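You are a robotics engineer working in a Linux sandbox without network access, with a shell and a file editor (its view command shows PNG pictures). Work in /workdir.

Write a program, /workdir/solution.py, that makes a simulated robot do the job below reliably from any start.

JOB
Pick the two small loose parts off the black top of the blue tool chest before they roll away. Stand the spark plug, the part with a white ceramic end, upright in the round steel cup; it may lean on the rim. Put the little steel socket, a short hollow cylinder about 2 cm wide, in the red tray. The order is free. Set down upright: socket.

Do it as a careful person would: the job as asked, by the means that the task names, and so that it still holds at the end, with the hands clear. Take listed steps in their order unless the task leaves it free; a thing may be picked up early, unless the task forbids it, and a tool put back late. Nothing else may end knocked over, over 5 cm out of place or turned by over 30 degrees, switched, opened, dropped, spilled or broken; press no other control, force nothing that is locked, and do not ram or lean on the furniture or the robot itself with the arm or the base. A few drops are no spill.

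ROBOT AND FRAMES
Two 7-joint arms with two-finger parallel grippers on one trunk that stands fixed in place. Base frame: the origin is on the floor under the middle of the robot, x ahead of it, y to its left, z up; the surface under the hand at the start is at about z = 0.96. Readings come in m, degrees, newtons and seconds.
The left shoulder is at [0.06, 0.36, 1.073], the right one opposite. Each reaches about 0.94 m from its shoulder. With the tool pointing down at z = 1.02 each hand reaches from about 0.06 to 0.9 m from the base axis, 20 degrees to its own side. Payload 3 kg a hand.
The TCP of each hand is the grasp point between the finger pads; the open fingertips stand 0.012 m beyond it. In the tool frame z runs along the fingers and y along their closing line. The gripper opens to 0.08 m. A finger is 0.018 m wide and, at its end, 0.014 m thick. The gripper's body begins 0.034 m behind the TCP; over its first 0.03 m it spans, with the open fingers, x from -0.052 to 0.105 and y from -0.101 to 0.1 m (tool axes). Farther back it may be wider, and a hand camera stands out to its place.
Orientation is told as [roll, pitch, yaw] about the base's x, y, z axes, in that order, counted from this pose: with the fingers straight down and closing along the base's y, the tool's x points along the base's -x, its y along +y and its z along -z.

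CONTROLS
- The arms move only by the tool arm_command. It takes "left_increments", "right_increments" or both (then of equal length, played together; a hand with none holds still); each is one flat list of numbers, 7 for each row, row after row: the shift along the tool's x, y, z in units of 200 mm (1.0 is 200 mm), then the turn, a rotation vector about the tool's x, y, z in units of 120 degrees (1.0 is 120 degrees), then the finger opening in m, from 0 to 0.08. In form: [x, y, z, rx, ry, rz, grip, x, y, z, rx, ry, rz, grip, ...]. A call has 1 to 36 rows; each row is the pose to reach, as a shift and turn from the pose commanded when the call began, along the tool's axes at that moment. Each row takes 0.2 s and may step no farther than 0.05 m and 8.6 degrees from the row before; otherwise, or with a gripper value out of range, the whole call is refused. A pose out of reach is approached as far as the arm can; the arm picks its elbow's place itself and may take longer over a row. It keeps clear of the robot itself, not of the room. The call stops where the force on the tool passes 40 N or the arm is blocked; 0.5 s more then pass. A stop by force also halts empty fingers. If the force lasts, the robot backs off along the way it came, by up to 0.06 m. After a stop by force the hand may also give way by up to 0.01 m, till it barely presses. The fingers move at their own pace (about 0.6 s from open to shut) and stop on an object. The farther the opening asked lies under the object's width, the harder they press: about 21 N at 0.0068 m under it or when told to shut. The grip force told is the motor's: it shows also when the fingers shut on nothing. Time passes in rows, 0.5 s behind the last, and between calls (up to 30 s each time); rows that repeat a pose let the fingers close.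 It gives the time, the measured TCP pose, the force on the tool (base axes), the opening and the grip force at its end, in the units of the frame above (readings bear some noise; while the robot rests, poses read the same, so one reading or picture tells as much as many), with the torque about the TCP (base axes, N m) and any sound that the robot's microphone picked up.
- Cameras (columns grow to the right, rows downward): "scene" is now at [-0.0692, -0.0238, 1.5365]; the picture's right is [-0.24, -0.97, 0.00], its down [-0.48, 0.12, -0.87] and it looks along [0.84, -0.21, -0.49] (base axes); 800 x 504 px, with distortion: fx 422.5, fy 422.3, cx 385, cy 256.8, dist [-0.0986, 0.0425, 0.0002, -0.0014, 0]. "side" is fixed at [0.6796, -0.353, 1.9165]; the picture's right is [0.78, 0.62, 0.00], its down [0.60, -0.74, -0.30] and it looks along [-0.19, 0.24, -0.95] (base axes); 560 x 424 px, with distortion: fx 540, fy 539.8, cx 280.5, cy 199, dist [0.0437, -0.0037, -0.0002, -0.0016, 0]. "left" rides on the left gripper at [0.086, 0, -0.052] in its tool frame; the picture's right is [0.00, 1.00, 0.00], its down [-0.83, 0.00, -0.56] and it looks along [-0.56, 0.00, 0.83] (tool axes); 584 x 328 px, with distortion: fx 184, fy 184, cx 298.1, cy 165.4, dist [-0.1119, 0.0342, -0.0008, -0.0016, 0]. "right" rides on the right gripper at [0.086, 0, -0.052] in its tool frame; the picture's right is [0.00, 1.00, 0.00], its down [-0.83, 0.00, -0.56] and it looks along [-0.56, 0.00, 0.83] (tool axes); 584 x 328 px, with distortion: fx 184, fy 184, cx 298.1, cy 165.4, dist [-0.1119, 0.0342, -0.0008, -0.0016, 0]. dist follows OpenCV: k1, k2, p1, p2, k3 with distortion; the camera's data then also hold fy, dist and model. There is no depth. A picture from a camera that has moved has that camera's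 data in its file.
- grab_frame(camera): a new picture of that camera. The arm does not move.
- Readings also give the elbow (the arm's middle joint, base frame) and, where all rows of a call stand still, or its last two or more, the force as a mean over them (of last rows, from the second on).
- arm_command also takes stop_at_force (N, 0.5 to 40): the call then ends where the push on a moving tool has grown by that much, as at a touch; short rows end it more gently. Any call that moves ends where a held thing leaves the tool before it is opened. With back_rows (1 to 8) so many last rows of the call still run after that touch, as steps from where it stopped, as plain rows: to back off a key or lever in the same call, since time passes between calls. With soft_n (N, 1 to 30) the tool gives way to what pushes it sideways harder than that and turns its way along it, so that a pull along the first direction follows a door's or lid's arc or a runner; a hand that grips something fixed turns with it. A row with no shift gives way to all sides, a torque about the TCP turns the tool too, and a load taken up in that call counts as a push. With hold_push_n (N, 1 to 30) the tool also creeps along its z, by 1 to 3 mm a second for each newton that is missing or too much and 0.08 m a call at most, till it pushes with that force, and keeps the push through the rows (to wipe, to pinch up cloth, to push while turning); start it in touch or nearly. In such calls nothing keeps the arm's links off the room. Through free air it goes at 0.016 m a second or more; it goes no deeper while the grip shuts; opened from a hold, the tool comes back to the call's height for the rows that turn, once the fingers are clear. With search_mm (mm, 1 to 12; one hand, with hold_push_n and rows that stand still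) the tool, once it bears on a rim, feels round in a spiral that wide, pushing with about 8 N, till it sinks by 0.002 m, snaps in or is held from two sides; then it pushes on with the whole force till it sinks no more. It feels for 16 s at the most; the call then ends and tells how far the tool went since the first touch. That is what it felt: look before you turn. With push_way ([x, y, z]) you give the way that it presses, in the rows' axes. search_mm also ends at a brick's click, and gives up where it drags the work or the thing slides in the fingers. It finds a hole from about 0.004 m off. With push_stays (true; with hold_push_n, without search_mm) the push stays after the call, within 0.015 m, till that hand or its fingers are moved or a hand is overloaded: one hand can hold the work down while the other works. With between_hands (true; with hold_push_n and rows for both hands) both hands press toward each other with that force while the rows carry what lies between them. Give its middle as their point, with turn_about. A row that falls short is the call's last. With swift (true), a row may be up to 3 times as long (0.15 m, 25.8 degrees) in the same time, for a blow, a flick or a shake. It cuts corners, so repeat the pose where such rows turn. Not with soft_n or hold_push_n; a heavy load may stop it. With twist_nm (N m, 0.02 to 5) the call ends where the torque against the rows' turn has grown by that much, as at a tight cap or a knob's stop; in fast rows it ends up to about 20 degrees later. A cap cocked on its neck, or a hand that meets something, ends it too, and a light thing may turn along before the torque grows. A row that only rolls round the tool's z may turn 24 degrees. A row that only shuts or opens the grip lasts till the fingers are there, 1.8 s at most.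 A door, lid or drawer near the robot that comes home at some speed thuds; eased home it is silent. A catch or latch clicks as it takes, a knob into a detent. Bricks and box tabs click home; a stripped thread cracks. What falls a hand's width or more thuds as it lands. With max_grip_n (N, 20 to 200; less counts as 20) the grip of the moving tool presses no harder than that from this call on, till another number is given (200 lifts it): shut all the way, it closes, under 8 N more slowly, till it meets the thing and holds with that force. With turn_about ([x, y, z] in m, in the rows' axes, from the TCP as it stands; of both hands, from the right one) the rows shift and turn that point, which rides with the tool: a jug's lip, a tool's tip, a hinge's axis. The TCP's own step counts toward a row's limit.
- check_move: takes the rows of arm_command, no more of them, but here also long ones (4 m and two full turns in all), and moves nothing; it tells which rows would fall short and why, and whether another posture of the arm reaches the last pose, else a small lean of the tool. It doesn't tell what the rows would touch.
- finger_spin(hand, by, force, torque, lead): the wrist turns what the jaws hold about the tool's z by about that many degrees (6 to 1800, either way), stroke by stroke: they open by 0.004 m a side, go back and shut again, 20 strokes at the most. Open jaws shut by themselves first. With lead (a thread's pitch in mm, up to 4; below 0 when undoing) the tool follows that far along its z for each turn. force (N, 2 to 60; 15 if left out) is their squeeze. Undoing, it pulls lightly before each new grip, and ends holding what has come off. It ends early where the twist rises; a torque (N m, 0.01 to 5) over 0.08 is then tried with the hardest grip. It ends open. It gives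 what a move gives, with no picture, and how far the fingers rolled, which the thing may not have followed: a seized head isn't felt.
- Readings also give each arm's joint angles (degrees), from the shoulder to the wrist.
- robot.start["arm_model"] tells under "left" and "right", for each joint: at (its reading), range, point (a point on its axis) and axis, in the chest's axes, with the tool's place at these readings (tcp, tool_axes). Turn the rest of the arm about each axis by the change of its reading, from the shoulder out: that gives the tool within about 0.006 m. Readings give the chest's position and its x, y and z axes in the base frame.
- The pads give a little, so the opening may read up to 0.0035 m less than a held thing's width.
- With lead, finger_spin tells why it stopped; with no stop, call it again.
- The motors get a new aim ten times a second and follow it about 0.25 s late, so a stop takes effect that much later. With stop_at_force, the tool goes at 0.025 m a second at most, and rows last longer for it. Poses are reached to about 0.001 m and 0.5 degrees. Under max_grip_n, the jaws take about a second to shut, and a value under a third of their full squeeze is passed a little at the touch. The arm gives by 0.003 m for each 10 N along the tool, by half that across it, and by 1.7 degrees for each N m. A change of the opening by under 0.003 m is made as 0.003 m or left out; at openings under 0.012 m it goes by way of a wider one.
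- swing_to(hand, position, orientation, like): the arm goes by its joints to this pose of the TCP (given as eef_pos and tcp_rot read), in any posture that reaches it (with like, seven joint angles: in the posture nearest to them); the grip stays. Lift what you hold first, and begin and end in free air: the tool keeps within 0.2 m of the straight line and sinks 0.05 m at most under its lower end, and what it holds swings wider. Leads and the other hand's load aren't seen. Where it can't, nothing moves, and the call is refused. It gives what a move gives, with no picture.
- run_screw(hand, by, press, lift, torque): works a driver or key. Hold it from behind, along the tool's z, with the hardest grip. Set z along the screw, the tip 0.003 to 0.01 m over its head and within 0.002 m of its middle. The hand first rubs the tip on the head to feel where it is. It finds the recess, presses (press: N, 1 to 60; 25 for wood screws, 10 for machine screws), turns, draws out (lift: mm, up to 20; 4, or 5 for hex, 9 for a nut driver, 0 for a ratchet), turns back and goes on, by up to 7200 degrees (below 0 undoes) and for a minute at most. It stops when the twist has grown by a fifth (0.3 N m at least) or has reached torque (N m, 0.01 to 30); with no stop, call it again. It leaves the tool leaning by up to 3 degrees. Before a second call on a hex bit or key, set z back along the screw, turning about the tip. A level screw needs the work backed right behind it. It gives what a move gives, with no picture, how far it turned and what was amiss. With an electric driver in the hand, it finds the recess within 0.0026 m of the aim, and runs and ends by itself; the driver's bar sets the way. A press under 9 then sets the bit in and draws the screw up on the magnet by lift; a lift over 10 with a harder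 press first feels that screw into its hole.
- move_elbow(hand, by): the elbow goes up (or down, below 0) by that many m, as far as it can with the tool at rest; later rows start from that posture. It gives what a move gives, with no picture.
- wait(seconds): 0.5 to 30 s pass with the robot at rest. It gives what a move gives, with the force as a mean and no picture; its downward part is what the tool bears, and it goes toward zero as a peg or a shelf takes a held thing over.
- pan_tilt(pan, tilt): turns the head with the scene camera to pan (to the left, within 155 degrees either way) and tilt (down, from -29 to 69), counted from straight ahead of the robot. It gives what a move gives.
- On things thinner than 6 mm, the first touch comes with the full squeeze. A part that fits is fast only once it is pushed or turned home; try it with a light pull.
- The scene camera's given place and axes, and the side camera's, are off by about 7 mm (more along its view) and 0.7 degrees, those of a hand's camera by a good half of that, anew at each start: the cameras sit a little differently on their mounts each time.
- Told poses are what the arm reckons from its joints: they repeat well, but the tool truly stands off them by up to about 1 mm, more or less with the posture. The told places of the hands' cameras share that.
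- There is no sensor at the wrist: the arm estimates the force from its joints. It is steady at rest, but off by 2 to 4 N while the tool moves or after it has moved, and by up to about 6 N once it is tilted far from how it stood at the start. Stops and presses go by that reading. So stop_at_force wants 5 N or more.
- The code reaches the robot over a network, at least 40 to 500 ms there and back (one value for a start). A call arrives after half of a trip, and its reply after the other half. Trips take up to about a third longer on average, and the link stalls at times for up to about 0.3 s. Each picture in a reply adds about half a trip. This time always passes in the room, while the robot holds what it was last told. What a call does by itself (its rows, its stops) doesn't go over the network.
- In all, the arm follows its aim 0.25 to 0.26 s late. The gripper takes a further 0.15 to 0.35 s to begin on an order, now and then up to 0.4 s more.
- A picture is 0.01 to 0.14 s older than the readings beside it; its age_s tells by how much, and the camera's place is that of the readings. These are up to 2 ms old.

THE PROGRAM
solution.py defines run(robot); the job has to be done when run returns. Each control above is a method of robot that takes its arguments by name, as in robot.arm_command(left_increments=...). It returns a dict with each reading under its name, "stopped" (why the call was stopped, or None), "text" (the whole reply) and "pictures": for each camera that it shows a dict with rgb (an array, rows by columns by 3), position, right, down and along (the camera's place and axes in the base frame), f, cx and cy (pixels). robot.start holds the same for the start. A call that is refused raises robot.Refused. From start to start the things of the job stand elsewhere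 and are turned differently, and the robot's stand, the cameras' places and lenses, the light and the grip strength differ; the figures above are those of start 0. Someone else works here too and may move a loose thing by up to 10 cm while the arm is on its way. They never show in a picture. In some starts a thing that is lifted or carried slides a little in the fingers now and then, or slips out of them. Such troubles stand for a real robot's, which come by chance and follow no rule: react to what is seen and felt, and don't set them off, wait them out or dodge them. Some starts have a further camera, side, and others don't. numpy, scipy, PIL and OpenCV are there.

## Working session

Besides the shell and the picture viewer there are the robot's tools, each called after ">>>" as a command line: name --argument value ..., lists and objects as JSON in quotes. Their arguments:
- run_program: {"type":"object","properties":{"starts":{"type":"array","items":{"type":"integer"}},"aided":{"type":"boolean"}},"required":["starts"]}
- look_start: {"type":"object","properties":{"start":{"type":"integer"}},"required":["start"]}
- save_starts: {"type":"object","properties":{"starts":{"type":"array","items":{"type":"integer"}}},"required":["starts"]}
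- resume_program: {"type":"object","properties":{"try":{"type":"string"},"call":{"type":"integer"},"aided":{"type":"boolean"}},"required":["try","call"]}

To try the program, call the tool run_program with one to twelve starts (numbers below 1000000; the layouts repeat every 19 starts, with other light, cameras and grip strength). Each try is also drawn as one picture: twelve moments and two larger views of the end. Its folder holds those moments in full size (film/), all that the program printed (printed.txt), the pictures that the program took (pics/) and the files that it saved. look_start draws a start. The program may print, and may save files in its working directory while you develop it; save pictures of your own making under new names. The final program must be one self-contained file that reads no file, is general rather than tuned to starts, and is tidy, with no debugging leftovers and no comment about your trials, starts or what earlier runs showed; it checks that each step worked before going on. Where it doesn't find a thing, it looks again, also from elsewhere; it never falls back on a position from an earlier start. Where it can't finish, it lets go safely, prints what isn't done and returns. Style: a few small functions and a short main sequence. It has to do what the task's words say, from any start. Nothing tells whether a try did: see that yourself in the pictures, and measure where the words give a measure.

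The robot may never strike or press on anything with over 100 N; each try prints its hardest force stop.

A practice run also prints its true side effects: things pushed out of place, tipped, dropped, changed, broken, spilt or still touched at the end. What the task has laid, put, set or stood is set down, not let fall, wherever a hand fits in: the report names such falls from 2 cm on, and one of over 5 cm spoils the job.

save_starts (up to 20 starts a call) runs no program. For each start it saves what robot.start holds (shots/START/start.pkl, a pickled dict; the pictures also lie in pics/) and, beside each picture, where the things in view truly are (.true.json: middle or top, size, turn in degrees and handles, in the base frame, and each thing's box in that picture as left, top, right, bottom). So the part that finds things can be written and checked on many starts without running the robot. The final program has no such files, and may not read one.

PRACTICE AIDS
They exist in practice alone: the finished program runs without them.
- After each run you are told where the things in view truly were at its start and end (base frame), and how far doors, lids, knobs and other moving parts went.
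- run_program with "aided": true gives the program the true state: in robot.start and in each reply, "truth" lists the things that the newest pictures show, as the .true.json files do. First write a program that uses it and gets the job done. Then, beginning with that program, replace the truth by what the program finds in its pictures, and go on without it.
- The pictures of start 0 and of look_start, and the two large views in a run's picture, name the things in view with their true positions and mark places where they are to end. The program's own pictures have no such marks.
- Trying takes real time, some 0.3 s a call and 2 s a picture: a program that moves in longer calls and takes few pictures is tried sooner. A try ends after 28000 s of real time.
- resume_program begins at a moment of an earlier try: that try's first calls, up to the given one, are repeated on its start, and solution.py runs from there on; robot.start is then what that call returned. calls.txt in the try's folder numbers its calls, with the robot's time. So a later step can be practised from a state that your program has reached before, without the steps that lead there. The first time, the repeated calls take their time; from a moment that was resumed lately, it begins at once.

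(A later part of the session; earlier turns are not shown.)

```bash
cd /workdir && ls && wc -l src/* && cat dev/build.sh && cat src/1_head.py src/3_motion.py
```

```text
dev
old
pics
runs
shots
solution.py
src
start0
   73 src/1_head.py
  206 src/2_vision.py
  217 src/3_motion.py
  141 src/4_plan.py
  269 src/5_job.py
  906 total
#!/bin/bash
# usage: build.sh [extra files appended]
cd /workdir; cat src/[0-9]_*.py "$@" > solution.py
"""Stand the spark plug in the steel cup and the socket in the red tray."""
from collections import namedtuple
from contextlib import suppress
from itertools import chain, islice, product

import cv2
import numpy as np
from scipy.spatial import cKDTree
from scipy.spatial.distance import cdist
from scipy.spatial.transform import Rotation

# Sizes of the things, in metres. The chest stands in a corner of the room.
MAT = 0.96
CHEST_SIZE, CHEST_RIM, RIGHT_WALL_GAP = (0.46, 0.68), 0.014, 0.11
TRAY_SIZE, BLOCK_SIZE, BOX_HEIGHT = (0.13, 0.105), (0.085, 0.055), 0.022
CUP_RADIUS, CUP_HEIGHT, FLOOR = 0.034, 0.06, 0.004
LENGTH = {"plug": 0.082, "socket": 0.028}
RADIUS = {"plug": 0.009, "socket": 0.0093}
MOST_SLANT = {"plug": 15, "socket": 20}
HOME = {"socket": "tray", "plug": "cup"}

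UP = np.array([0.0, 0.0, 1.0])
TOOL_DOWN = np.diag([-1.0, 1.0, -1.0])
HAND_CAMERA = np.array([0.086, 0.0, -0.052])

Thing = namedtuple("Thing", "centre axis")
Pose = namedtuple("Pose", "place axes")


class Setback(Exception):
    """A step did not work out; look again and retry."""


def heading(degrees):
    return np.array([np.cos(np.radians(degrees)), np.sin(np.radians(degrees)), 0.0])


def unit(vector):
    return vector / np.linalg.norm(vector)


def turn(axis, degrees):
    return Rotation.from_rotvec(axis * degrees, degrees=True).as_matrix()


def tool_axes(yaw, pitch=0.0):
    """Fingers down and closing level; a positive pitch raises the camera's side."""
    return Rotation.from_euler("yz", [pitch, yaw], degrees=True).as_matrix() @ TOOL_DOWN


def bearing(vector):
    return np.degrees(np.arctan2(vector[1], vector[0]))


def raised(pose, by):
    return Pose(pose.place + UP * by, pose.axes)


def standing(thing):
    return thing.axis[2] > 0.7


def lying(thing):
    return abs(thing.axis[2]) < 0.7


def grip_width(name, held):
    return LENGTH[name] if abs(held.axis[1]) > 0.7 else 2 * RADIUS[name] if name == "socket" else 0.012


def flat_distance(a, b):
    return np.linalg.norm(a[:2] - b[:2])


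# ---------------------------------------------------------------- clearance

def rectangle(thing, size, height):
    """Points along the edge of a level rectangle."""
    t = np.linspace(-0.5, 0.5, int(max(size) / 0.004))
    edge = np.vstack([np.c_[t, 0 * t + s] for s in (-0.5, 0.5)] + [np.c_[0 * t + s, t] for s in (-0.5, 0.5)]) * size
    return np.r_[thing.centre[:2], MAT + height] + edge @ np.array([thing.axis, np.cross(UP, thing.axis)])


def outline(name, thing):
    """Points on those parts of a thing that a hand could run into."""
    circle = np.array([heading(a) for a in range(0, 360, 6)])
    if name == "chest":
        return rectangle(thing, np.subtract(CHEST_SIZE, 0.014), CHEST_RIM)
    if name == "tray":
        return rectangle(thing, TRAY_SIZE, BOX_HEIGHT)
    if name == "block":
        return np.vstack([rectangle(thing, np.multiply(BLOCK_SIZE, k), BOX_HEIGHT) for k in (1, 0.7, 0.4, 0.1)])
    if name == "cup":
        return np.vstack([np.r_[thing.centre[:2], MAT + h] + circle * (CUP_RADIUS - (CUP_HEIGHT - h) / 8)
                          for h in np.arange(CUP_HEIGHT, 0.01, -0.008)])
    ring = Rotation.align_vectors(thing.axis, UP)[0].apply(circle[::6] * RADIUS[name])
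    return np.vstack([thing.centre + ring + thing.axis * s * LENGTH[name] for s in np.linspace(-0.5, 0.5, 12)])


def finger_balls(opening):
    """Balls (x, y, z, radius) in the tool frame that fill the two fingers."""
    return np.array([(x, side * (opening / 2 + y), z, 0.003)
                     for z in np.arange(0.009, -0.034, -0.006) for x in (-0.007, 0, 0.007) for side in (-1, 1)
                     for y in np.linspace(0.003, 0.011 + (0.009 - z) / 3.3, 3)])


HAND_BALLS = np.array(
    [(x, y, -0.044, 0.01) for x in (-0.014, 0, 0.014) for y in np.linspace(-0.092, 0.092, 19)]
    + [(x, y, z, 0.02) for x in (-0.013, 0.013) for y in np.linspace(-0.084, 0.084, 9) for z in (-0.062, -0.085, -0.11)]
    + [(-0.038, y, z, 0.015) for y in (-0.03, -0.015, 0, 0.015, 0.03) for z in (-0.058, -0.075)]
    + [(0.093, 0, -0.063, 0.019), (0.072, 0, -0.08, 0.012), (0.052, 0, -0.094, 0.012)]
    + [(0, 0, z, 0.05) for z in (-0.13, -0.16, -0.19, -0.22, -0.245)])
IDLE_HAND = np.array([(0, 0, -0.05, 0.115), (0, 0, -0.12, 0.115), (0, 0, -0.2, 0.08)])


def held_balls(name, held):
    return np.array([(*(held.centre + held.axis * s * (LENGTH[name] - RADIUS[name])), RADIUS[name])
                     for s in np.linspace(-0.5, 0.5, 9)])


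def balls_at(poses, balls):
    return np.vstack([np.c_[pose.place + balls[:, :3] @ pose.axes.T, balls[:, 3]] for pose in poses])


class Room:
    """The walls, the mat, the idle arm and the things that are in the way."""

    def __init__(self, things, idle_arm, ignore=None):
        self.chest = things["chest"]
        self.tree = cKDTree(np.vstack([outline(n, t) for n, t in things.items() if n != ignore]))
        self.idle = np.vstack([idle_arm.link_balls(idle_arm.joints), balls_at([idle_arm.pose], IDLE_HAND)])

    def gap(self, balls):
        """The least free distance round some balls."""
        centres, radii = balls[:, :3], balls[:, 3]
        offset = centres - self.chest.centre
        free = [CHEST_SIZE[0] / 2 - offset @ self.chest.axis,
                CHEST_SIZE[1] / 2 + RIGHT_WALL_GAP + offset @ np.cross(UP, self.chest.axis),
                self.tree.query(centres, distance_upper_bound=radii.max() + 0.03)[0],
                (cdist(centres, self.idle[:, :3]) - self.idle[:, 3]).min(axis=1) - 0.03]
        return (np.min(free, axis=0) - radii).min()

    def hand_gap(self, poses, tips):
        """The same for the hand. The fingers and the mat are known best, so less room counts for more there."""
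        hand = balls_at(poses, HAND_BALLS)
        return min(self.gap(hand), 2 * self.gap(balls_at(poses, tips)), 2 * (hand[:, 2] - hand[:, 3] - MAT).min())


# ---------------------------------------------------------------- arms

def as_vector(pose):
    """Place, swing of the fingers from straight down, and yaw about them."""
    normal = np.cross(-UP, pose.axes[:, 2])
    swing = normal * np.arctan2(np.linalg.norm(normal), -pose.axes[2, 2]) / max(np.linalg.norm(normal), 1e-9)
    twist = Rotation.from_rotvec(-swing).as_matrix() @ pose.axes @ TOOL_DOWN
    return np.r_[pose.place, swing[:2], np.arctan2(twist[1, 0], twist[0, 0])]


def between(start, end, step, long_way=False):
    """Poses from start to end, each within one row of the last."""
    a, b = as_vector(start), as_vector(end)
    yaw = (b[5] - a[5] + np.pi) % (2 * np.pi) - np.pi
    b[5] = a[5] + yaw - long_way * np.sign(yaw) * 2 * np.pi
    turning = np.linalg.norm(b[3:5] - a[3:5]) + abs(b[5] - a[5])
    count = int(max(np.linalg.norm(b[:3] - a[:3]) / step, turning / np.radians(7.5))) + 1
    v = np.linspace(a, b, count + 1)[1:]
    turns = Rotation.from_rotvec(np.c_[v[:, 3:5], np.zeros(count)]) * Rotation.from_rotvec(np.outer(v[:, 5], UP))
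    return [Pose(place, axes @ TOOL_DOWN) for place, axes in zip(v[:, :3], turns.as_matrix())]


class Arm:
    """One arm: its readings, a model to rehearse moves with, and its commands."""

    def __init__(self, robot, side):
        self.robot, self.side, self.opening, self.camera_errors = robot, side, 0.08, []
        self.holds, self.held = None, None
        model, origin, axes = robot.start["arm_model"][side], robot.start["chest position"], np.array(robot.start["chest axes"])
        self.zero, self.limits = np.radians(model["at"]), np.radians(model["range"])
        self.points, self.axes = origin + np.array(model["point"]) @ axes, np.array([unit(a) for a in model["axis"] @ axes])
        self.tool = Pose(origin + np.array(model["tcp"]) @ axes, (np.array(model["tool_axes"]) @ axes).T)
        self.skews = np.array([np.cross(np.eye(3), axis) for axis in self.axes])
        self.read(robot.start)

    def read(self, reply):
        turned = Rotation.from_euler("xyz", reply[self.side + "_tcp_rot"], degrees=True).as_matrix()
        self.pose = Pose(np.array(reply[self.side + "_eef_pos"]), turned @ TOOL_DOWN)
        self.joints = np.radians(reply[self.side + "_joint angles"])
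        self.gap = reply[self.side + "_finger_gap"]
        return reply

    def forward(self, joints):
        """The tool's pose, and a point on and the direction of each joint's axis."""
        change = (joints - self.zero)[:, None, None]
        turns = np.eye(3) + np.sin(change) * self.skews + (1 - np.cos(change)) * (self.skews @ self.skews)
        total, shift, points, axes = np.eye(3), np.zeros(3), [], []
        for point, axis, joint_turn in zip(self.points, self.axes, turns):
            points.append(total @ point + shift)
            axes.append(total @ axis)
            total = total @ joint_turn
            shift = points[-1] - total @ point
        return Pose(total @ self.tool.place + shift, total @ self.tool.axes), np.array(points), np.array(axes)

    def link_balls(self, joints):
        _, points, axes = self.forward(joints)
        elbow, wrist = points[3], points[4]
        return np.array([(*(elbow + axes[3] * s), 0.07) for s in (-0.06, 0, 0.06)]
                        + [(*(elbow + (wrist - elbow) * s), 0.07) for s in (0.3, 0.5)]
                        + [(*(wrist + (elbow - wrist) * s + axes[5] * t), 0.055) for s in (0, 0.25) for t in (-0.075, 0, 0.075)])

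    def slack(self, joints):
        """Degrees to spare before a joint nears its limit, or the elbow or wrist gets too straight."""
        to_limit = np.degrees(np.min([joints - self.limits[:, 0], self.limits[:, 1] - joints]))
        return min(to_limit - 9, np.degrees(joints[3]) - 37, np.degrees(joints[5]) - 20)

    def track(self, joints, poses):
        """The joint angles along some poses; None if one is out of easy reach."""
        way, least = [], min(0, self.slack(joints) - 1)
        for goal in poses:
            for _ in range(3):
                pose, points, axes = self.forward(joints)
                skew = goal.axes @ pose.axes.T
                error = np.r_[goal.place - pose.place, (skew - skew.T)[[2, 0, 1], [1, 2, 0]] / 2]
                jacobian = np.hstack([np.cross(axes, pose.place - points), axes]).T
                joints = joints + jacobian.T @ np.linalg.solve(jacobian @ jacobian.T + 1e-5 * np.eye(6), error)
            if self.slack(joints) < least or np.linalg.norm(error) > 0.002:
                return None
            way.append(joints)
        return way

    def tips(self):
        """Balls in the tool frame that fill the fingers and what they hold."""
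        if self.holds:
            return np.vstack([finger_balls(self.gap), held_balls(self.holds, self.held)])
        return finger_balls(self.opening)

    def carried(self, pose):
        return Thing(pose.place + pose.axes @ self.held.centre, pose.axes @ self.held.axis)

    def command(self, poses, **options):
        """Play poses as rows; tells why the arm was stopped, if it was."""
        for first in range(0, len(poses), 36):
            place, axes = self.pose
            rows = [np.r_[axes.T @ (pose.place - place) / 0.2,
                          Rotation.from_matrix(axes.T @ pose.axes).as_rotvec(degrees=True) / 120, self.opening]
                    for pose in poses[first:first + 36]]
            reply = self.read(self.robot.arm_command(**{self.side + "_increments": np.ravel(rows).tolist()}, **options))
            if self.holds and self.gap < grip_width(self.holds, self.held) - 0.007:
                lost, self.holds = self.holds, None
                raise Setback(f"the {lost} is not in the fingers")
            if reply["stopped"]:
                return reply["stopped"]
        return None

    def follow(self, poses):
        """Move through free air, and check the arrival."""
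        stopped = self.command(poses)
        if stopped or np.linalg.norm(self.pose.place - poses[-1].place) > 0.006:
            raise Setback(f"the {self.side} arm did not get there ({stopped})")

    def lower(self, pose, beyond=0.0):
        """Go slowly down to a pose, or a little beyond, but no farther than a touch; tells how far short it ended.

        The force reading is rough, so an early touch counts only if it comes again at the same height."""
        for _ in range(4):
            height = self.pose.place[2]
            self.command(between(self.pose, raised(pose, -beyond), 0.003), stop_at_force=6)
            if self.pose.place[2] < pose.place[2] + 0.002 or self.pose.place[2] > height - 0.002:
                break
        return self.pose.place[2] - pose.place[2]

    def grip(self, opening):
        self.opening = opening
        return self.command([self.pose] * 2)


def rehearse(arm, room, joints, stops, tips, margin):
    """Rows through some stops that keep clear of everything, and the last joint angles; or None."""
    rows = []
    for start, end in zip(stops, stops[1:]):
        for long_way in (False, True) if np.trace(start.axes.T @ end.axes) < 1.5 else (False,):
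            leg = between(start, end, 0.03, long_way)
            way = arm.track(joints, leg)
            if (way and room.gap(np.vstack([arm.link_balls(q) for q in way])) > margin
                    and room.hand_gap(between(start, end, 0.008, long_way), tips) > margin):
                break
        else:
            return None
        rows, joints = rows + leg + [end] * (len(leg) > 1), way[-1]
    return rows, joints
```

```bash
cd /workdir && cat src/4_plan.py
```

```text
# ---------------------------------------------------------------- planning

HOVER, MARGINS = 0.075, (0.012, 0.005)
YAWS = sorted(range(-165, 195, 15), key=abs)
Pick = namedtuple("Pick", "arm room margin grasp opening held rows joints")


def grasps(name, thing, to_stand):
    """Ways to take a thing, the best first. To stand a lying one up, the hand leans over its top end."""
    reach = LENGTH[name] / 2 - min(0.014, LENGTH[name] / 4)
    if not lying(thing):
        pitches = (0, -10, -20, 10, -30) if standing(thing) else (-25, -30, -20)
        return [Pose(thing.centre + UP * reach, tool_axes(yaw, pitch)) for pitch in pitches for yaw in YAWS]
    if to_stand:
        ways = [(0, 0, pitch, reach - 0.002 * (name == "socket")) for pitch in (45, 40, 35, 30, 25)]
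    else:
        sides, shifts = ((0, 180, 90, -90), (0, 0.006, -0.006, 0.01, -0.01)) if name == "socket" else ((0, 180), (0.012, -0.025, 0.025))
        ways = [(side, skew, pitch, shift) for skew in (0, 22, -22) for pitch in (0, -15, 15, -30) for shift in shifts for side in sides]
    poses = []
    for side, skew, pitch, shift in ways:
        axes = tool_axes(bearing(thing.axis) + side + skew, pitch)
        height = 0.0015 + 0.012 * abs(axes[2, 2]) + 0.009 * abs(axes[2, 0]) - RADIUS[name]
        poses.append(Pose(thing.centre + heading(bearing(thing.axis) + side % 180) * shift + UP * height, axes))
    return poses


def span(name, thing, grasp):
    """How far the fingers have to be open to pass a thing."""
    across, along, _ = ((outline(name, thing) - grasp.place) @ grasp.axes).T
    return 2 * np.abs(along[np.abs(across) < 0.014]).max()


def in_tool(pose, thing):
    """Where a thing lies in the fingers once they have closed on it."""
    middle, axis = np.array([1.0, 0.0, 1.0]), thing.axis @ pose.axes
    return Thing((thing.centre - pose.place) @ pose.axes * middle, unit(axis * (middle if abs(axis[1]) < 0.7 else 1 - middle)))


def resting_poses(name, held, spots):
    """Poses that rest a held thing on one of some spots, at most so aslant that it settles as wanted."""
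    def slant(pitch):
        return round(abs(np.degrees(np.arccos(np.clip((tool_axes(0, pitch) @ held.axis)[2], -1, 1)) - np.arccos(spots[0].axis[2]))))

    for pitch in sorted(range(-55, 50, 5), key=lambda pitch: (slant(pitch), abs(pitch))):
        if slant(pitch) <= MOST_SLANT[name]:
            axis = tool_axes(0, pitch) @ held.axis
            height = LENGTH[name] / 2 * abs(axis[2]) + RADIUS[name] * np.linalg.norm(axis[:2])
            for spot in spots:
                for yaw in YAWS if standing(spot) else [bearing(spot.axis) - bearing(axis)]:
                    yield Pose(spot.centre + UP * height - tool_axes(yaw, pitch) @ held.centre, tool_axes(yaw, pitch))


def home_spots(things, name):
    """Where on the floor of the cup or the tray a part is to stand."""
    holder = things[HOME[name]]
    return [Thing(np.r_[(holder.centre + holder.axis * shift)[:2], MAT + FLOOR], UP)
            for shift in ((0,) if name == "plug" else (0, 0.025, -0.025))]


def free_spots(things, name):
    """Spots on the mat, well away from the other things, to stand or lay a part on; the nearest first."""
    chest, thing = things["chest"], things[name]
    others = cKDTree(np.vstack([outline(n, t) for n, t in things.items() if n != name])[:, :2])
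    grid = [np.r_[(chest.centre + chest.axis * x + np.cross(UP, chest.axis) * y)[:2], MAT]
            for x in np.arange(-0.16, 0.11, 0.04) for y in np.arange(-0.24, 0.25, 0.04)]
    axes = [UP] if standing(thing) else [heading(yaw) for yaw in (0, 45, -45, 90, -90, 135, -135, 180)]
    spots = [Thing(place, axis) for place in grid for axis in axes if others.query(place[:2])[0] > 0.045 + LENGTH[name] / 2]
    return sorted(spots, key=lambda spot: flat_distance(spot.centre, thing.centre) - 0.03 * spot.axis @ thing.axis)


def resting_on(name, spot):
    return Thing(spot.centre + UP * (RADIUS[name] if lying(spot) else LENGTH[name] / 2), spot.axis)


def route(arm, room, joints, start, goal, tips, margin, hover=HOVER):
    """Rows up, across and to `hover` over a goal, and the joint angles at the goal; or None."""
    if room.hand_gap([goal], tips) < margin:
        return None
    over, no_tips = raised(goal, hover), HAND_BALLS[:1]  # Going straight up, the fingers leave the way they came.
    leaving = min(margin, room.hand_gap([start], no_tips) - 0.002)
    for height, extra in ((0.09, 0), (0.13, 0.04), (0.17, 0.08), (0, 0)):
        lifted = raised(start, max(0, MAT + height - start.place[2]))
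        up = rehearse(arm, room, joints, [start, lifted], no_tips, leaving)
        across = up and rehearse(arm, room, up[1], [lifted, raised(over, extra), over], tips, margin)
        down = across and rehearse(arm, room, across[1], [over, goal], tips, margin)
        if down:
            return up[0] + across[0], down[1]
    return None


def plan_drop(arm, room, joints, start, name, held, spots, margins=MARGINS):
    """The first resting pose that a held thing can be brought to, and the rows to just over it; or None."""
    tips = np.vstack([finger_balls(grip_width(name, held) + 0.008), held_balls(name, held)])
    for margin in margins:
        for goal in resting_poses(name, held, spots):
            way = route(arm, room, joints, start, goal, tips, margin)
            if way:
                return goal, way[0]
    return None


def arm_picks(arm, room, name, thing, to_stand, margin):
    """The ways in which an arm can get at a thing, with nothing else between its fingers."""
    for grasp in grasps(name, thing, to_stand):
        held, opening = in_tool(grasp, thing), span(name, thing, grasp) + 2 * margin
        tips = np.vstack([finger_balls(opening), finger_balls(grip_width(name, held))])
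        way = route(arm, room, arm.joints, arm.pose, grasp, tips, margin)
        if way:
            yield Pick(arm, room, margin, grasp, opening, held, *way)


def picks(arms, things, name, to_stand, margins=MARGINS):
    """The best few ways for each arm to take a thing; those with more room, and of the nearer arm, first."""
    nearest = sorted(arms, key=lambda arm: flat_distance(arm.points[0], things[name].centre))
    for margin, (arm, idle) in product(margins, (nearest, nearest[::-1])):
        yield from islice(arm_picks(arm, Room(things, idle, name), name, things[name], to_stand, margin), 5)


def first_leading_to(spots, name, some_picks):
    return next((p for p in some_picks if plan_drop(p.arm, p.room, p.joints, p.grasp, name, p.held, spots, [p.margin])), None)


def plan_move(arms, things, name):
    """A pick and the spots it leads to: home, or else a place on the mat, if possible one from which the way home is open."""
    def home_pick(thing, margins):
        return first_leading_to(homes, name, picks(arms, {**things, name: thing}, name, True, margins))

    homes, spots = home_spots(things, name), free_spots(things, name)
    pick = home_pick(things[name], MARGINS)
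    if pick:
        return pick, homes
    any_picks = list(picks(arms, things, name, standing(things[name])))
    leading_home = (spot for spot in spots[:120] if home_pick(resting_on(name, spot), MARGINS[:1]))
    midmost = sorted(spots, key=lambda spot: flat_distance(spot.centre, things["chest"].centre))
    for spot in chain(islice(leading_home, 8), midmost[:16]) if any_picks else ():
        pick = first_leading_to([spot], name, any_picks)
        if pick:
            return pick, [spot]
    raise Setback(f"there is no safe way to take the {name}")
```

```bash
cd /workdir && cat src/5_job.py
```

```text
# ---------------------------------------------------------------- the job

SURVEY_YAWS = (0, 50, -50)


class Cell:
    """The two arms, and what is known of the things on the chest."""

    def __init__(self, robot):
        self.robot, self.arms = robot, [Arm(robot, "left"), Arm(robot, "right")]
        self.things, self.missed, self.handled, self.checked = {}, {}, set(), set()

    def holder(self, name):
        return next((arm for arm in self.arms if arm.holds == name), None)

    def other(self, arm):
        return self.arms[arm is self.arms[0]]

    def room(self, arm):
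        return Room(self.things, self.other(arm), arm.holds)

    def move(self, arm, poses):
        """Go to the first of some poses that can be reached safely; tells whether there was one."""
        room = self.room(arm)
        for margin, pose in product(MARGINS, poses):
            way = route(arm, room, arm.joints, arm.pose, pose, arm.tips(), margin, hover=0)
            if way:
                arm.follow(way[0])
                return True
        return False

    def park(self, arm):
        """Take a hand up and out of the way, and bring its elbow back to the top."""
        side = 1 if arm.side == "left" else -1
        rests = [Pose(np.array([x, side * y, 1.28]), tool_axes(yaw)) for yaw in (0, 60, -60) for x, y in ((0.45, 0.39), (0.52, 0.36), (0.58, 0.3))]
        if self.move(arm, rests) and abs(arm.joints[2]) > np.radians(10) and not arm.holds:
            arm.read(self.robot.swing_to(hand=arm.side, position=rests[0].place.tolist(), orientation=[0, 0, 0], like=[0, -29, 0, 116, 0, 92, 0]))

    def shoot(self, arm):
        return self.robot.grab_frame(camera=arm.side)["pictures"][arm.side], arm.pose

    def view(self, arm, picture, pose):
        in_front = hand_bodies(pose, arm.gap) + ([outline(arm.holds, arm.carried(pose))] if arm.holds else [])
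        return View(picture, pose.axes @ np.median(arm.camera_errors or [np.zeros(3)], axis=0), in_front)

    def note(self, name, thing):
        """Keep a sighting. A lying socket's ends look alike, so its top stays where it was thought to be."""
        if name == "socket" and lying(thing):
            before = self.things.get(name)
            top = before.axis if before and lying(before) else heading(0)
            thing = Thing(thing.centre, thing.axis * np.copysign(1, thing.axis @ top))
        self.things[name] = thing
        return thing

    def done(self, name):
        thing = self.things.get(name)
        return bool(thing) and standing(thing) and lies_in(HOME[name], self.things, thing.centre)


def find_chest(cell):
    """Find the chest roughly in the first pictures, else by turning the head."""
    pictures = list(cell.robot.start["pictures"].values())
    for pan in (-15, 15, -40, None):
        chest = locate([View(picture) for picture in pictures], {}, "chest", np.array([0.65, -0.1]), 0.3)
        if chest:
            cell.things["chest"] = chest
            return
        if pan is not None:
            cell.robot.pan_tilt(pan=pan, tilt=35)
            pictures = [cell.robot.grab_frame(camera="scene")["pictures"]["scene"]]
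    raise Setback("the tool chest is not in sight")


def tour(cell, arm, yaw):
    """Pictures of one half of the chest's top, from a hand that passes over it."""
    chest, shots = cell.things["chest"], []
    if not arm.holds:
        arm.opening = 0.08
    for ahead, height, pitch in ((-0.16, 0.16, 0), (-0.04, 0.16, 0), (0.08, 0.16, 0), (0.17, 0.2, -25)):
        place = chest.centre + chest.axis * ahead + np.cross(UP, chest.axis) * (0.16 if arm.side == "left" else -0.16)
        if cell.move(arm, [Pose(np.r_[place[:2], MAT + height] - heading(0) * back, tool_axes(yaw, pitch)) for back in (0, 0.04)]):
            shots.append(cell.shoot(arm))
            if not (arm.holds or yaw or pitch):
                arm.camera_errors.append(camera_error(*shots[-1], arm.gap))
    cell.park(arm)
    return [cell.view(arm, *shot) for shot in shots]


def upright_plug(views, things, last_look):
    """Where to seek a plug that doesn't lie on the mat: on the spot where it was stood, or else in the cup."""
    stood = "plug" in things and standing(things["plug"])
    seen = stood and plug_standing(views, things)
    if not seen and (stood or last_look) and "cup" in things:
        return resting_on("plug", home_spots(things, "plug")[0])
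    return seen


def survey(cell):
    """Find everything on the chest anew; what isn't seen is looked for from other sides."""
    if "chest" not in cell.things:
        find_chest(cell)
    for arm in cell.arms[::-1]:
        cell.park(arm)
    things = cell.things
    wanted = [name for name in ("tray", "block", "cup", "plug", "socket") if not cell.holder(name)]
    for yaw in SURVEY_YAWS:
        views = [view for arm in cell.arms for view in tour(cell, arm, yaw)]
        if not views:
            continue
        things["chest"] = locate(views, {}, "chest", things["chest"].centre, 0.03) or things["chest"]
        for name in list(wanted):
            thing = locate(views, things, name, things["chest"].centre, np.divide(CHEST_SIZE, 2) - 0.012)
            if name == "plug" and not thing:
                thing = upright_plug(views, things, last_look=yaw == SURVEY_YAWS[-1])
            if thing:
                cell.note(name, thing)
                wanted.remove(name)
        if set(wanted) <= {"block"}:
            return
    for name in wanted:
        things.pop(name, None)


def look_at(cell, arm, name):
    """Check from where the hand is that a thing is still in its place, and tell how it lies there."""
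    before = cell.things[name]
    thing = confirm(cell.view(arm, *cell.shoot(arm)), cell.things, name)
    if thing:
        return thing
    if name in cell.missed and flat_distance(cell.missed[name], before.centre) < 0.005:
        return before  # A survey has found it in this place again, so it is only hard to see from here.
    cell.missed[name] = before.centre
    raise Setback(f"the {name} is not where it was")


def view_from_above(cell, place):
    """A close picture of a place from as nearly straight above as a hand can get."""
    poses = [Pose(place + UP * height - heading(yaw) * short - tool_axes(yaw, pitch) @ HAND_CAMERA, tool_axes(yaw, pitch))
             for height, short, pitch in ((0.1, 0.025, 0), (0.11, 0.045, -15), (0.12, 0.07, -30)) for yaw in YAWS]
    for arm in sorted(cell.arms, key=lambda arm: np.linalg.norm(arm.pose.place - place)):
        view = cell.move(arm, poses) and cell.view(arm, *cell.shoot(arm))
        cell.park(arm)
        if view:
            return view
    raise Setback("no hand can look there")


def inspect(cell, name):
    """See how a part rests and which end of it is which; tells whether it stands where it should."""
    thing, things = cell.things[name], cell.things
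    cell.checked.discard(name)
    view = view_from_above(cell, thing.centre + UP * LENGTH[name] / 2)
    thing = plug_standing([view], things) if name == "plug" and standing(thing) else locate([view], things, name, thing.centre, 0.03)
    if not thing:
        del things[name]
        raise Setback(f"the {name} is not where it was put")
    thing = cell.note(name, thing)
    if name == "socket" and (step_ratio(view, thing) < 0.9 if lying(thing) else hole_share(view, thing) < 0.45):
        things[name] = Thing(thing.centre, -thing.axis)
    if not cell.done(name):
        return False
    if not confirm(view, things, HOME[name]):
        raise Setback(f"the {HOME[name]} is not where it was")
    cell.checked.add(name)
    return True


def approach(cell, name):
    """Bring open fingers to just over a part, looking twice on the way; the plan, or None if it has to be planned anew."""
    pick, spots = plan_move(cell.arms, cell.things, name)
    arm, planned = pick.arm, cell.things[name]
    if cell.other(arm).pose.place[2] < 1.2:
        cell.park(cell.other(arm))
        return None
    arm.opening = pick.opening
    arm.follow(pick.rows)
    thing = cell.note(name, look_at(cell, arm, name))
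    if flat_distance(thing.centre, planned.centre) > 0.005 or thing.axis @ planned.axis < 0.99:
        return None
    grasp = Pose(pick.grasp.place + thing.centre - planned.centre, pick.grasp.axes)
    arm.follow(between(arm.pose, raised(grasp, max(0.025, 0.06 - UP @ grasp.axes @ HAND_CAMERA)), 0.015))
    closer = look_at(cell, arm, name)
    if abs((closer.centre - thing.centre) @ grasp.axes[:, 1]) > 0.004:
        cell.note(name, closer)
        return None
    return pick._replace(grasp=grasp), spots


def pick_up(cell, name):
    """Take a part; tells with which arm, and the spots that it can go to next."""
    plan = next(filter(None, (approach(cell, name) for _ in range(5))), None)
    if not plan:
        raise Setback(f"the {name} does not lie still")
    pick, spots = plan
    arm = pick.arm
    cell.handled.add(name)
    if arm.lower(pick.grasp) > 0.004:
        raise Setback(f"the fingers met something beside the {name}")
    arm.holds, arm.held = name, pick.held
    if arm.grip(0.0) or arm.gap > span(name, cell.things[name], pick.grasp) + 0.003:
        arm.holds = None
        arm.grip(pick.opening)
        raise Setback(f"the fingers closed on more than the {name}")
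    return arm, spots


def set_down(cell, arm, spots):
    """Bring a held part to one of some spots, or failing that to a free one, lower it till it touches, and let go."""
    name, room = arm.holds, cell.room(arm)
    for spots in [spots] + [[spot] for spot in free_spots(cell.things, name)[:80]]:
        drop = plan_drop(arm, room, arm.joints, arm.pose, name, arm.held, spots)
        if drop:
            break
    else:
        raise Setback(f"there is no safe way to put the {name} down")
    goal, rows = drop
    arm.follow(rows)
    if lies_in(HOME[name], cell.things, spots[0].centre):
        look_at(cell, arm, HOME[name])
    if arm.lower(goal, beyond=0.008) > 0.02:
        raise Setback(f"the {name} met something on the way down")
    centre, arm.holds = arm.carried(arm.pose).centre, None
    cell.things[name] = resting_on(name, Thing(np.r_[centre[:2], spots[0].centre[2]], spots[0].axis))
    arm.grip(grip_width(name, arm.held) + 0.01)
    arm.follow(between(arm.pose, raised(goal, HOVER), 0.015))


def bring_home(cell, name):
    if not (name in cell.things and HOME[name] in cell.things):
        raise Setback(f"the {name} or the {HOME[name]} is not in sight")
    if cell.holder(name):
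        set_down(cell, cell.holder(name), home_spots(cell.things, name))
    for _ in range(6):
        if (name in cell.handled or cell.done(name)) and inspect(cell, name):
            return
        set_down(cell, *pick_up(cell, name))
    raise Setback(f"the {name} does not stay in the {HOME[name]}")


def give_up(cell):
    """Rest on the mat what is still held, clear the hands, and tell what isn't done."""
    for arm in cell.arms if "chest" in cell.things else ():
        for _ in range(3):
            with suppress(Setback, cell.robot.Refused):
                if arm.holds:
                    set_down(cell, arm, free_spots(cell.things, arm.holds)[:1])
        with suppress(Setback, cell.robot.Refused):
            cell.park(arm)
    for name in HOME:
        if not (cell.done(name) and name in cell.checked):
            print(f"Not done: the {name} was not seen to stand in the {HOME[name]}.")


def run(robot):
    cell, order = Cell(robot), ["socket", "plug"]
    for _ in range(12):
        try:
            survey(cell)
            for name in order:
                bring_home(cell, name)
            if inspect(cell, order[0]):
                print("The plug stands in the cup and the socket in the tray.")
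                return
        except (Setback, robot.Refused) as trouble:
            print("Looking again:", trouble)
            order = sorted(order[::-1], key=lambda name: not cell.holder(name))
    give_up(cell)
```

```bash
cd /workdir && cat src/2_vision.py
```

```text
# ---------------------------------------------------------------- seeing

class View:
    """A picture as layers of whiteness and colour, and the camera that took it."""

    def __init__(self, picture, shift=0.0, in_front=()):
        self.picture, self.in_front = picture, list(in_front)
        self.place = np.array(picture["position"]) + shift
        self.axes = np.array([picture[key] for key in ("right", "down", "along")])
        levels = np.log(cv2.GaussianBlur(picture["rgb"].astype(np.float32) + 4, (0, 0), 0.6))
        levels -= np.median(levels - levels[..., 1:2], axis=(0, 1))
        red, green, blue = np.moveaxis(cv2.GaussianBlur(levels, (0, 0), 0.8), 2, 0)
        self.layers = {"white": levels.min(axis=2), "red": np.clip(red - green, 0.1, 0.7),
                       "blue": np.clip(blue - red, 0.1, 0.7), "brown": np.clip(2 * (green - blue), 0.1, 0.7)}

    def pixels(self, points):
        local = (points - self.place) @ self.axes.T
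        x, y = np.moveaxis(local[..., :2] / np.maximum(local[..., 2:], 1e-3), -1, 0)
        k1, k2, p1, p2, k3 = self.picture["dist"]
        r2 = np.minimum(x * x + y * y, 5)
        bulge = 1 + r2 * (k1 + r2 * (k2 + r2 * k3))
        skew = 2 * (p1 * y + p2 * x) * (r2 < 5)
        return np.float32([self.picture["cx"] + self.picture["f"] * (x * (bulge + skew) + p2 * r2),
                           self.picture["cy"] + self.picture["fy"] * (y * (bulge + skew) + p1 * r2)]).clip(-2000, 3000)

    def sample(self, layer, points, in_front=()):
        """A layer's values at a table of points in the room, and how sharply each point is seen."""
        free = np.ones_like(self.layers[layer])
        for body in (*self.in_front, *in_front):
            cv2.fillConvexPoly(free, cv2.convexHull(np.int32(self.pixels(body).T.copy())), 0)
        u, v = self.pixels(points)
        rays = points - self.place
        sharpness = (0.01 * np.abs(rays[..., 2]) / np.linalg.norm(rays, axis=-1) ** 3) ** 2
        return cv2.remap(self.layers[layer], u, v, cv2.INTER_CUBIC, borderMode=cv2.BORDER_REPLICATE), \
            sharpness * (cv2.remap(free, u, v, cv2.INTER_LINEAR) > 0.99)


def hand_bodies(pose, opening):
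    """The corners of those parts of a hand that its own camera sees."""
    finger = [(x, opening / 2 + y, z) for x in (-0.01, 0.011) for y, z in ((-0.001, 0.012), (0.016, 0.012), (0.03, -0.03), (0, -0.03))]
    palm = [(0.02, y, z) for y in np.linspace(-0.2, 0.2, 9) for z in (-0.03, -0.07)]
    return [pose.place + np.array(body) @ pose.axes.T for body in (finger, np.multiply(finger, (1, -1, 1)), palm)]


def edge_pairs(corners, inward, outward, spacing):
    """Pairs of points, one within and one without, along a line of corners that runs clockwise."""
    pairs = []
    for start, end in zip(np.array(corners), np.array(corners[1:])):
        normal = unit(np.array([start[1] - end[1], end[0] - start[0]]))
        count = max(round(np.linalg.norm(end - start) / spacing), 1)
        pairs += [(middle - normal * inward, middle + normal * outward)
                  for middle in np.linspace(start, end, 2 * count + 1)[1::2]]
    return pairs


def box_pairs(size, inward, outward, spacing):
    return edge_pairs(np.multiply([(-1, -1), (-1, 1), (1, 1), (1, -1), (-1, -1)], size) / 2, inward, outward, spacing)


def ring_pairs(light, dark, count):
    return [(heading(a)[:2] * light, heading(a)[:2] * dark) for a in np.arange(count) * 360 / count]


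def camera_error(picture, pose, opening):
    """How far a hand's camera is off its told place, from the light stripes on the two fingers."""
    stripe = edge_pairs([(0.0084, -0.005), (0.0084, 0.0098), (0.014, 0.0098), (0.014, -0.006), (0.0255, -0.023)], 0.0012, 0.0012, 0.002)
    points = np.array([(0.0095, side * (opening / 2 + y), z) for half in zip(*stripe) for y, z in half for side in (-1, 1)])
    view, best = View(picture), np.zeros(3)
    for step in (0.002, 0.0006, 0.0002):
        errors = best + step * np.array(list(product(range(-8, 9), repeat=3)))
        white = view.sample("white", pose.place + (points - errors[:, None]) @ pose.axes.T)[0]
        best = errors[np.tanh(np.subtract(*np.split(white, 2, axis=1)) / 0.6).mean(axis=1).argmax()]
    return best


def plug_pairs():
    """The plug's thread, body and ceramic against the mat, and the ceramic against the metal at both its ends."""
    flanks = [(s, 0.0025, 0.0105) for s in (-0.032, -0.023)] + [(s, 0.004, 0.014) for s in (-0.014, -0.006)]
    flanks += [(s, 0.003, 0.0105) for s in np.linspace(0.002, 0.031, 7)]
    return ([((s, side * light), (s, side * dark)) for s, light, dark in flanks for side in (-1, 1)]
            + [pair for t in (-0.003, 0, 0.003) for pair in (((0.031, t), (0.038, 2 * t)), ((0.002, t), (-0.005, t)))])


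# How a thing looks from above: pairs of a stronger and a weaker point in one layer at one height, their usual
# contrast, the steps and turns to search in, and the least share of the pairs that has to fit.
Pattern = namedtuple("Pattern", "layer height pairs contrast step turns least")
PATTERNS = {
    "chest": Pattern("blue", 0.012, box_pairs(CHEST_SIZE, 0.004, 0.006, 0.03) + box_pairs(CHEST_SIZE, 0.004, -0.03, 0.06),
                     0.3, 0.004, range(-15, 16, 3), 0.35),
    "tray": Pattern("red", 0.014, box_pairs(TRAY_SIZE, 0.008, 0.01, 0.012), 0.3, 0.003, range(0, 180, 10), 0.65),
    "block": Pattern("brown", 0.014, box_pairs(BLOCK_SIZE, 0.008, 0.01, 0.012), 0.3, 0.003, range(0, 180, 10), 0.65),
    "cup": Pattern("white", CUP_HEIGHT, ring_pairs(0.034, 0.0385, 32) + ring_pairs(0.034, 0.03, 16), 0.4, 0.0015, [0], 0.42),
    "lying plug": Pattern("white", 0.009, plug_pairs(), 1.0, 0.002, range(0, 360, 10), 0.76),
    "standing plug": Pattern("white", 0.06, ring_pairs(0.003, 0.011, 16), 1.0, 0.002, [0], 0.75),
    "lying socket": Pattern("white", 0.016, box_pairs((0.027, 0.017), 0.003, 0.004, 0.004), 0.6, 0.002, range(0, 180, 15), 0.8),
    "standing socket": Pattern("white", 0.028, ring_pairs(0.008, 0.0118, 16) + ring_pairs(0.008, 0.003, 8), 0.4, 0.001, [0], 0.65),
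}


def from_above(views, layer, height, centre, reach, step, in_front=()):
    """A level grid of places, and a layer on it, taken mostly from the sharpest view."""
    xs, ys = (middle + np.arange(-half, half + 1) * step for middle, half in zip(centre, np.int32(np.broadcast_to(reach, 2) / step)))
    places = np.stack(np.meshgrid(xs, ys, [height], indexing="ij"), axis=-1)[:, :, 0]
    values, weights = np.swapaxes([view.sample(layer, places, in_front) for view in views], 0, 1)
    total = weights.sum(axis=0)
    return places, np.float32((values * weights).sum(axis=0) / np.where(total > 0, total, np.nan))


def match(views, pattern, centre, reach, step, turns, in_front):
    """The share of a pattern's pairs that fit where it fits best, that place, and the turn."""
    rim = int(np.linalg.norm(pattern.pairs, axis=2).max() / step) + 2
    places, image = from_above(views, pattern.layer, centre[2], centre, np.add(reach, rim * step), step, in_front)
    places = places[rim:-rim, rim:-rim]
    rows, columns = places.shape[:2]
    scores = np.zeros((len(turns), rows, columns), np.float32)
    for score, angle in zip(scores, turns):
        for (a, b), (c, d) in np.int32(np.rint(np.array(pattern.pairs) @ turn(UP, angle)[:2, :2].T / step)) + rim:
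            vote = np.tanh((image[a:a + rows, b:b + columns] - image[c:c + rows, d:d + columns]) / pattern.contrast)
            score += cv2.patchNaNs(vote, 0) / len(pattern.pairs)
    best = np.unravel_index(scores.argmax(), scores.shape)
    weights = np.exp((scores - scores[best]) / 0.02) * (np.linalg.norm(places - places[best[1:]], axis=2) < 0.015)
    weights *= (np.abs(np.subtract(turns, turns[best[0]])) < 16)[:, None, None]
    return float(scores[best]), np.average(places, (0, 1), weights.sum(axis=0)), np.average(turns, weights=weights.sum(axis=(1, 2)))


def find(views, look, centre, reach, floor=MAT, in_front=()):
    """How well, and where, a pattern is seen within some reach of a place."""
    pattern = PATTERNS[look]
    centre = np.r_[centre[:2], floor + pattern.height]
    _, centre, angle = match(views, pattern, centre, reach, pattern.step, pattern.turns, in_front)
    turns = angle + np.linspace(-1, 1, 9) * np.diff(pattern.turns)[0] if len(pattern.turns) > 1 else [0]
    score, centre, angle = match(views, pattern, centre, 3 * pattern.step, pattern.step / 4, turns, in_front)
    return score, Thing(centre, heading(angle))


def lies_in(holder, things, place):
    """Whether a place is over the floor of the tray or the cup."""
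    if holder not in things:
        return False
    offset, axis = place - things[holder].centre, things[holder].axis
    if holder == "cup":
        return np.linalg.norm(offset[:2]) < CUP_RADIUS
    return abs(offset @ axis) < TRAY_SIZE[0] / 2 and abs(offset @ np.cross(UP, axis)) < TRAY_SIZE[1] / 2


def floor_at(things, place):
    return MAT + FLOOR * (lies_in("tray", things, place) or lies_in("cup", things, place))


def locate(views, things, name, centre, reach):
    """A thing as it is seen within some reach of a place; None if it isn't seen there."""
    if name not in HOME:
        score, thing = find(views, name, centre, reach)
        return thing if score > PATTERNS[name].least else None
    in_front = [outline(n, things[n]) for n in ("cup", "plug") if n != name and n in things and len(views) > 1]
    best, sighting = 0, None
    for look in ("lying plug",) if name == "plug" else ("lying socket", "standing socket"):
        score, thing = find(views, look, centre, reach, MAT, in_front)
        floor = floor_at(things, thing.centre)
        if floor > MAT:
            score, thing = find(views, look, thing.centre, 0.008, floor, in_front)
        score = (score - PATTERNS[look].least) / (1 - PATTERNS[look].least)
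        if score > best:
            best, sighting = score, resting_on(name, Thing(np.r_[thing.centre[:2], floor], thing.axis if "lying" in look else UP))
    return sighting


def confirm(view, things, name):
    """A thing as a picture shows it, if that is about where and as it is thought to be; else None."""
    thing = things[name]
    look = name if name not in HOME else ("lying " if lying(thing) else "standing ") + name
    reach, leeway = {"tray": (0.06, 0.03), "lying plug": (0.06, 0.015)}.get(look, (0.012, 0.015))
    score, seen = find([view], look, thing.centre, reach, floor_at(things, thing.centre) if name in HOME else MAT)
    if score < 0.75 * PATTERNS[look].least or flat_distance(seen.centre, thing.centre) > leeway:
        return None
    return Thing(np.r_[seen.centre[:2], thing.centre[2]], seen.axis if lying(thing) else thing.axis)


def hole_share(view, socket):
    """How dark the top of a standing socket is where its six-sided mouth is open, but the square hole in its foot is not."""
    circle = np.array([heading(a) for a in range(0, 360, 10)])
    rings = socket.centre + UP * LENGTH["socket"] / 2 + np.multiply.outer((0.003, 0.0056, 0.008), circle)
    hole, doubtful, wall = np.exp(view.sample("white", rings)[0]).mean(axis=1)
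    return (wall - doubtful) / (wall - hole)


def step_ratio(view, socket):
    """How much plainer the step round a lying socket's body is on the supposed foot's side than on the top's."""
    towards = view.place - socket.centre
    face = unit(towards - socket.axis * (towards @ socket.axis)) * RADIUS["socket"]
    around = np.array([turn(socket.axis, a) @ face for a in range(-55, 56, 10)])
    along = np.linspace(-0.01, 0.01, 81)
    white = view.sample("white", socket.centre + around[:, None] + along[:, None] * socket.axis)[0]
    slope = cv2.filter2D(white, -1, np.repeat([[-1.0, 0.0, 1.0]], (4, 3, 4), axis=1))
    steps = np.quantile(np.abs(2 * slope - np.roll(slope, 10, axis=1) - np.roll(slope, -10, axis=1)), 0.4, axis=0)
    return steps[np.abs(along + 0.0047) < 0.0018].max() / steps[np.abs(along - 0.0047) < 0.0018].max()


def plug_standing(views, things):
    """The plug, if its ceramic shows at the height of the cup's rim about where it is thought to stand; else None."""
    score, seen = find(views, "standing plug", things["plug"].centre, 0.022)
    if score < PATTERNS["standing plug"].least:
        return None
    return resting_on("plug", Thing(np.r_[seen.centre[:2], floor_at(things, seen.centre)], UP))
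```

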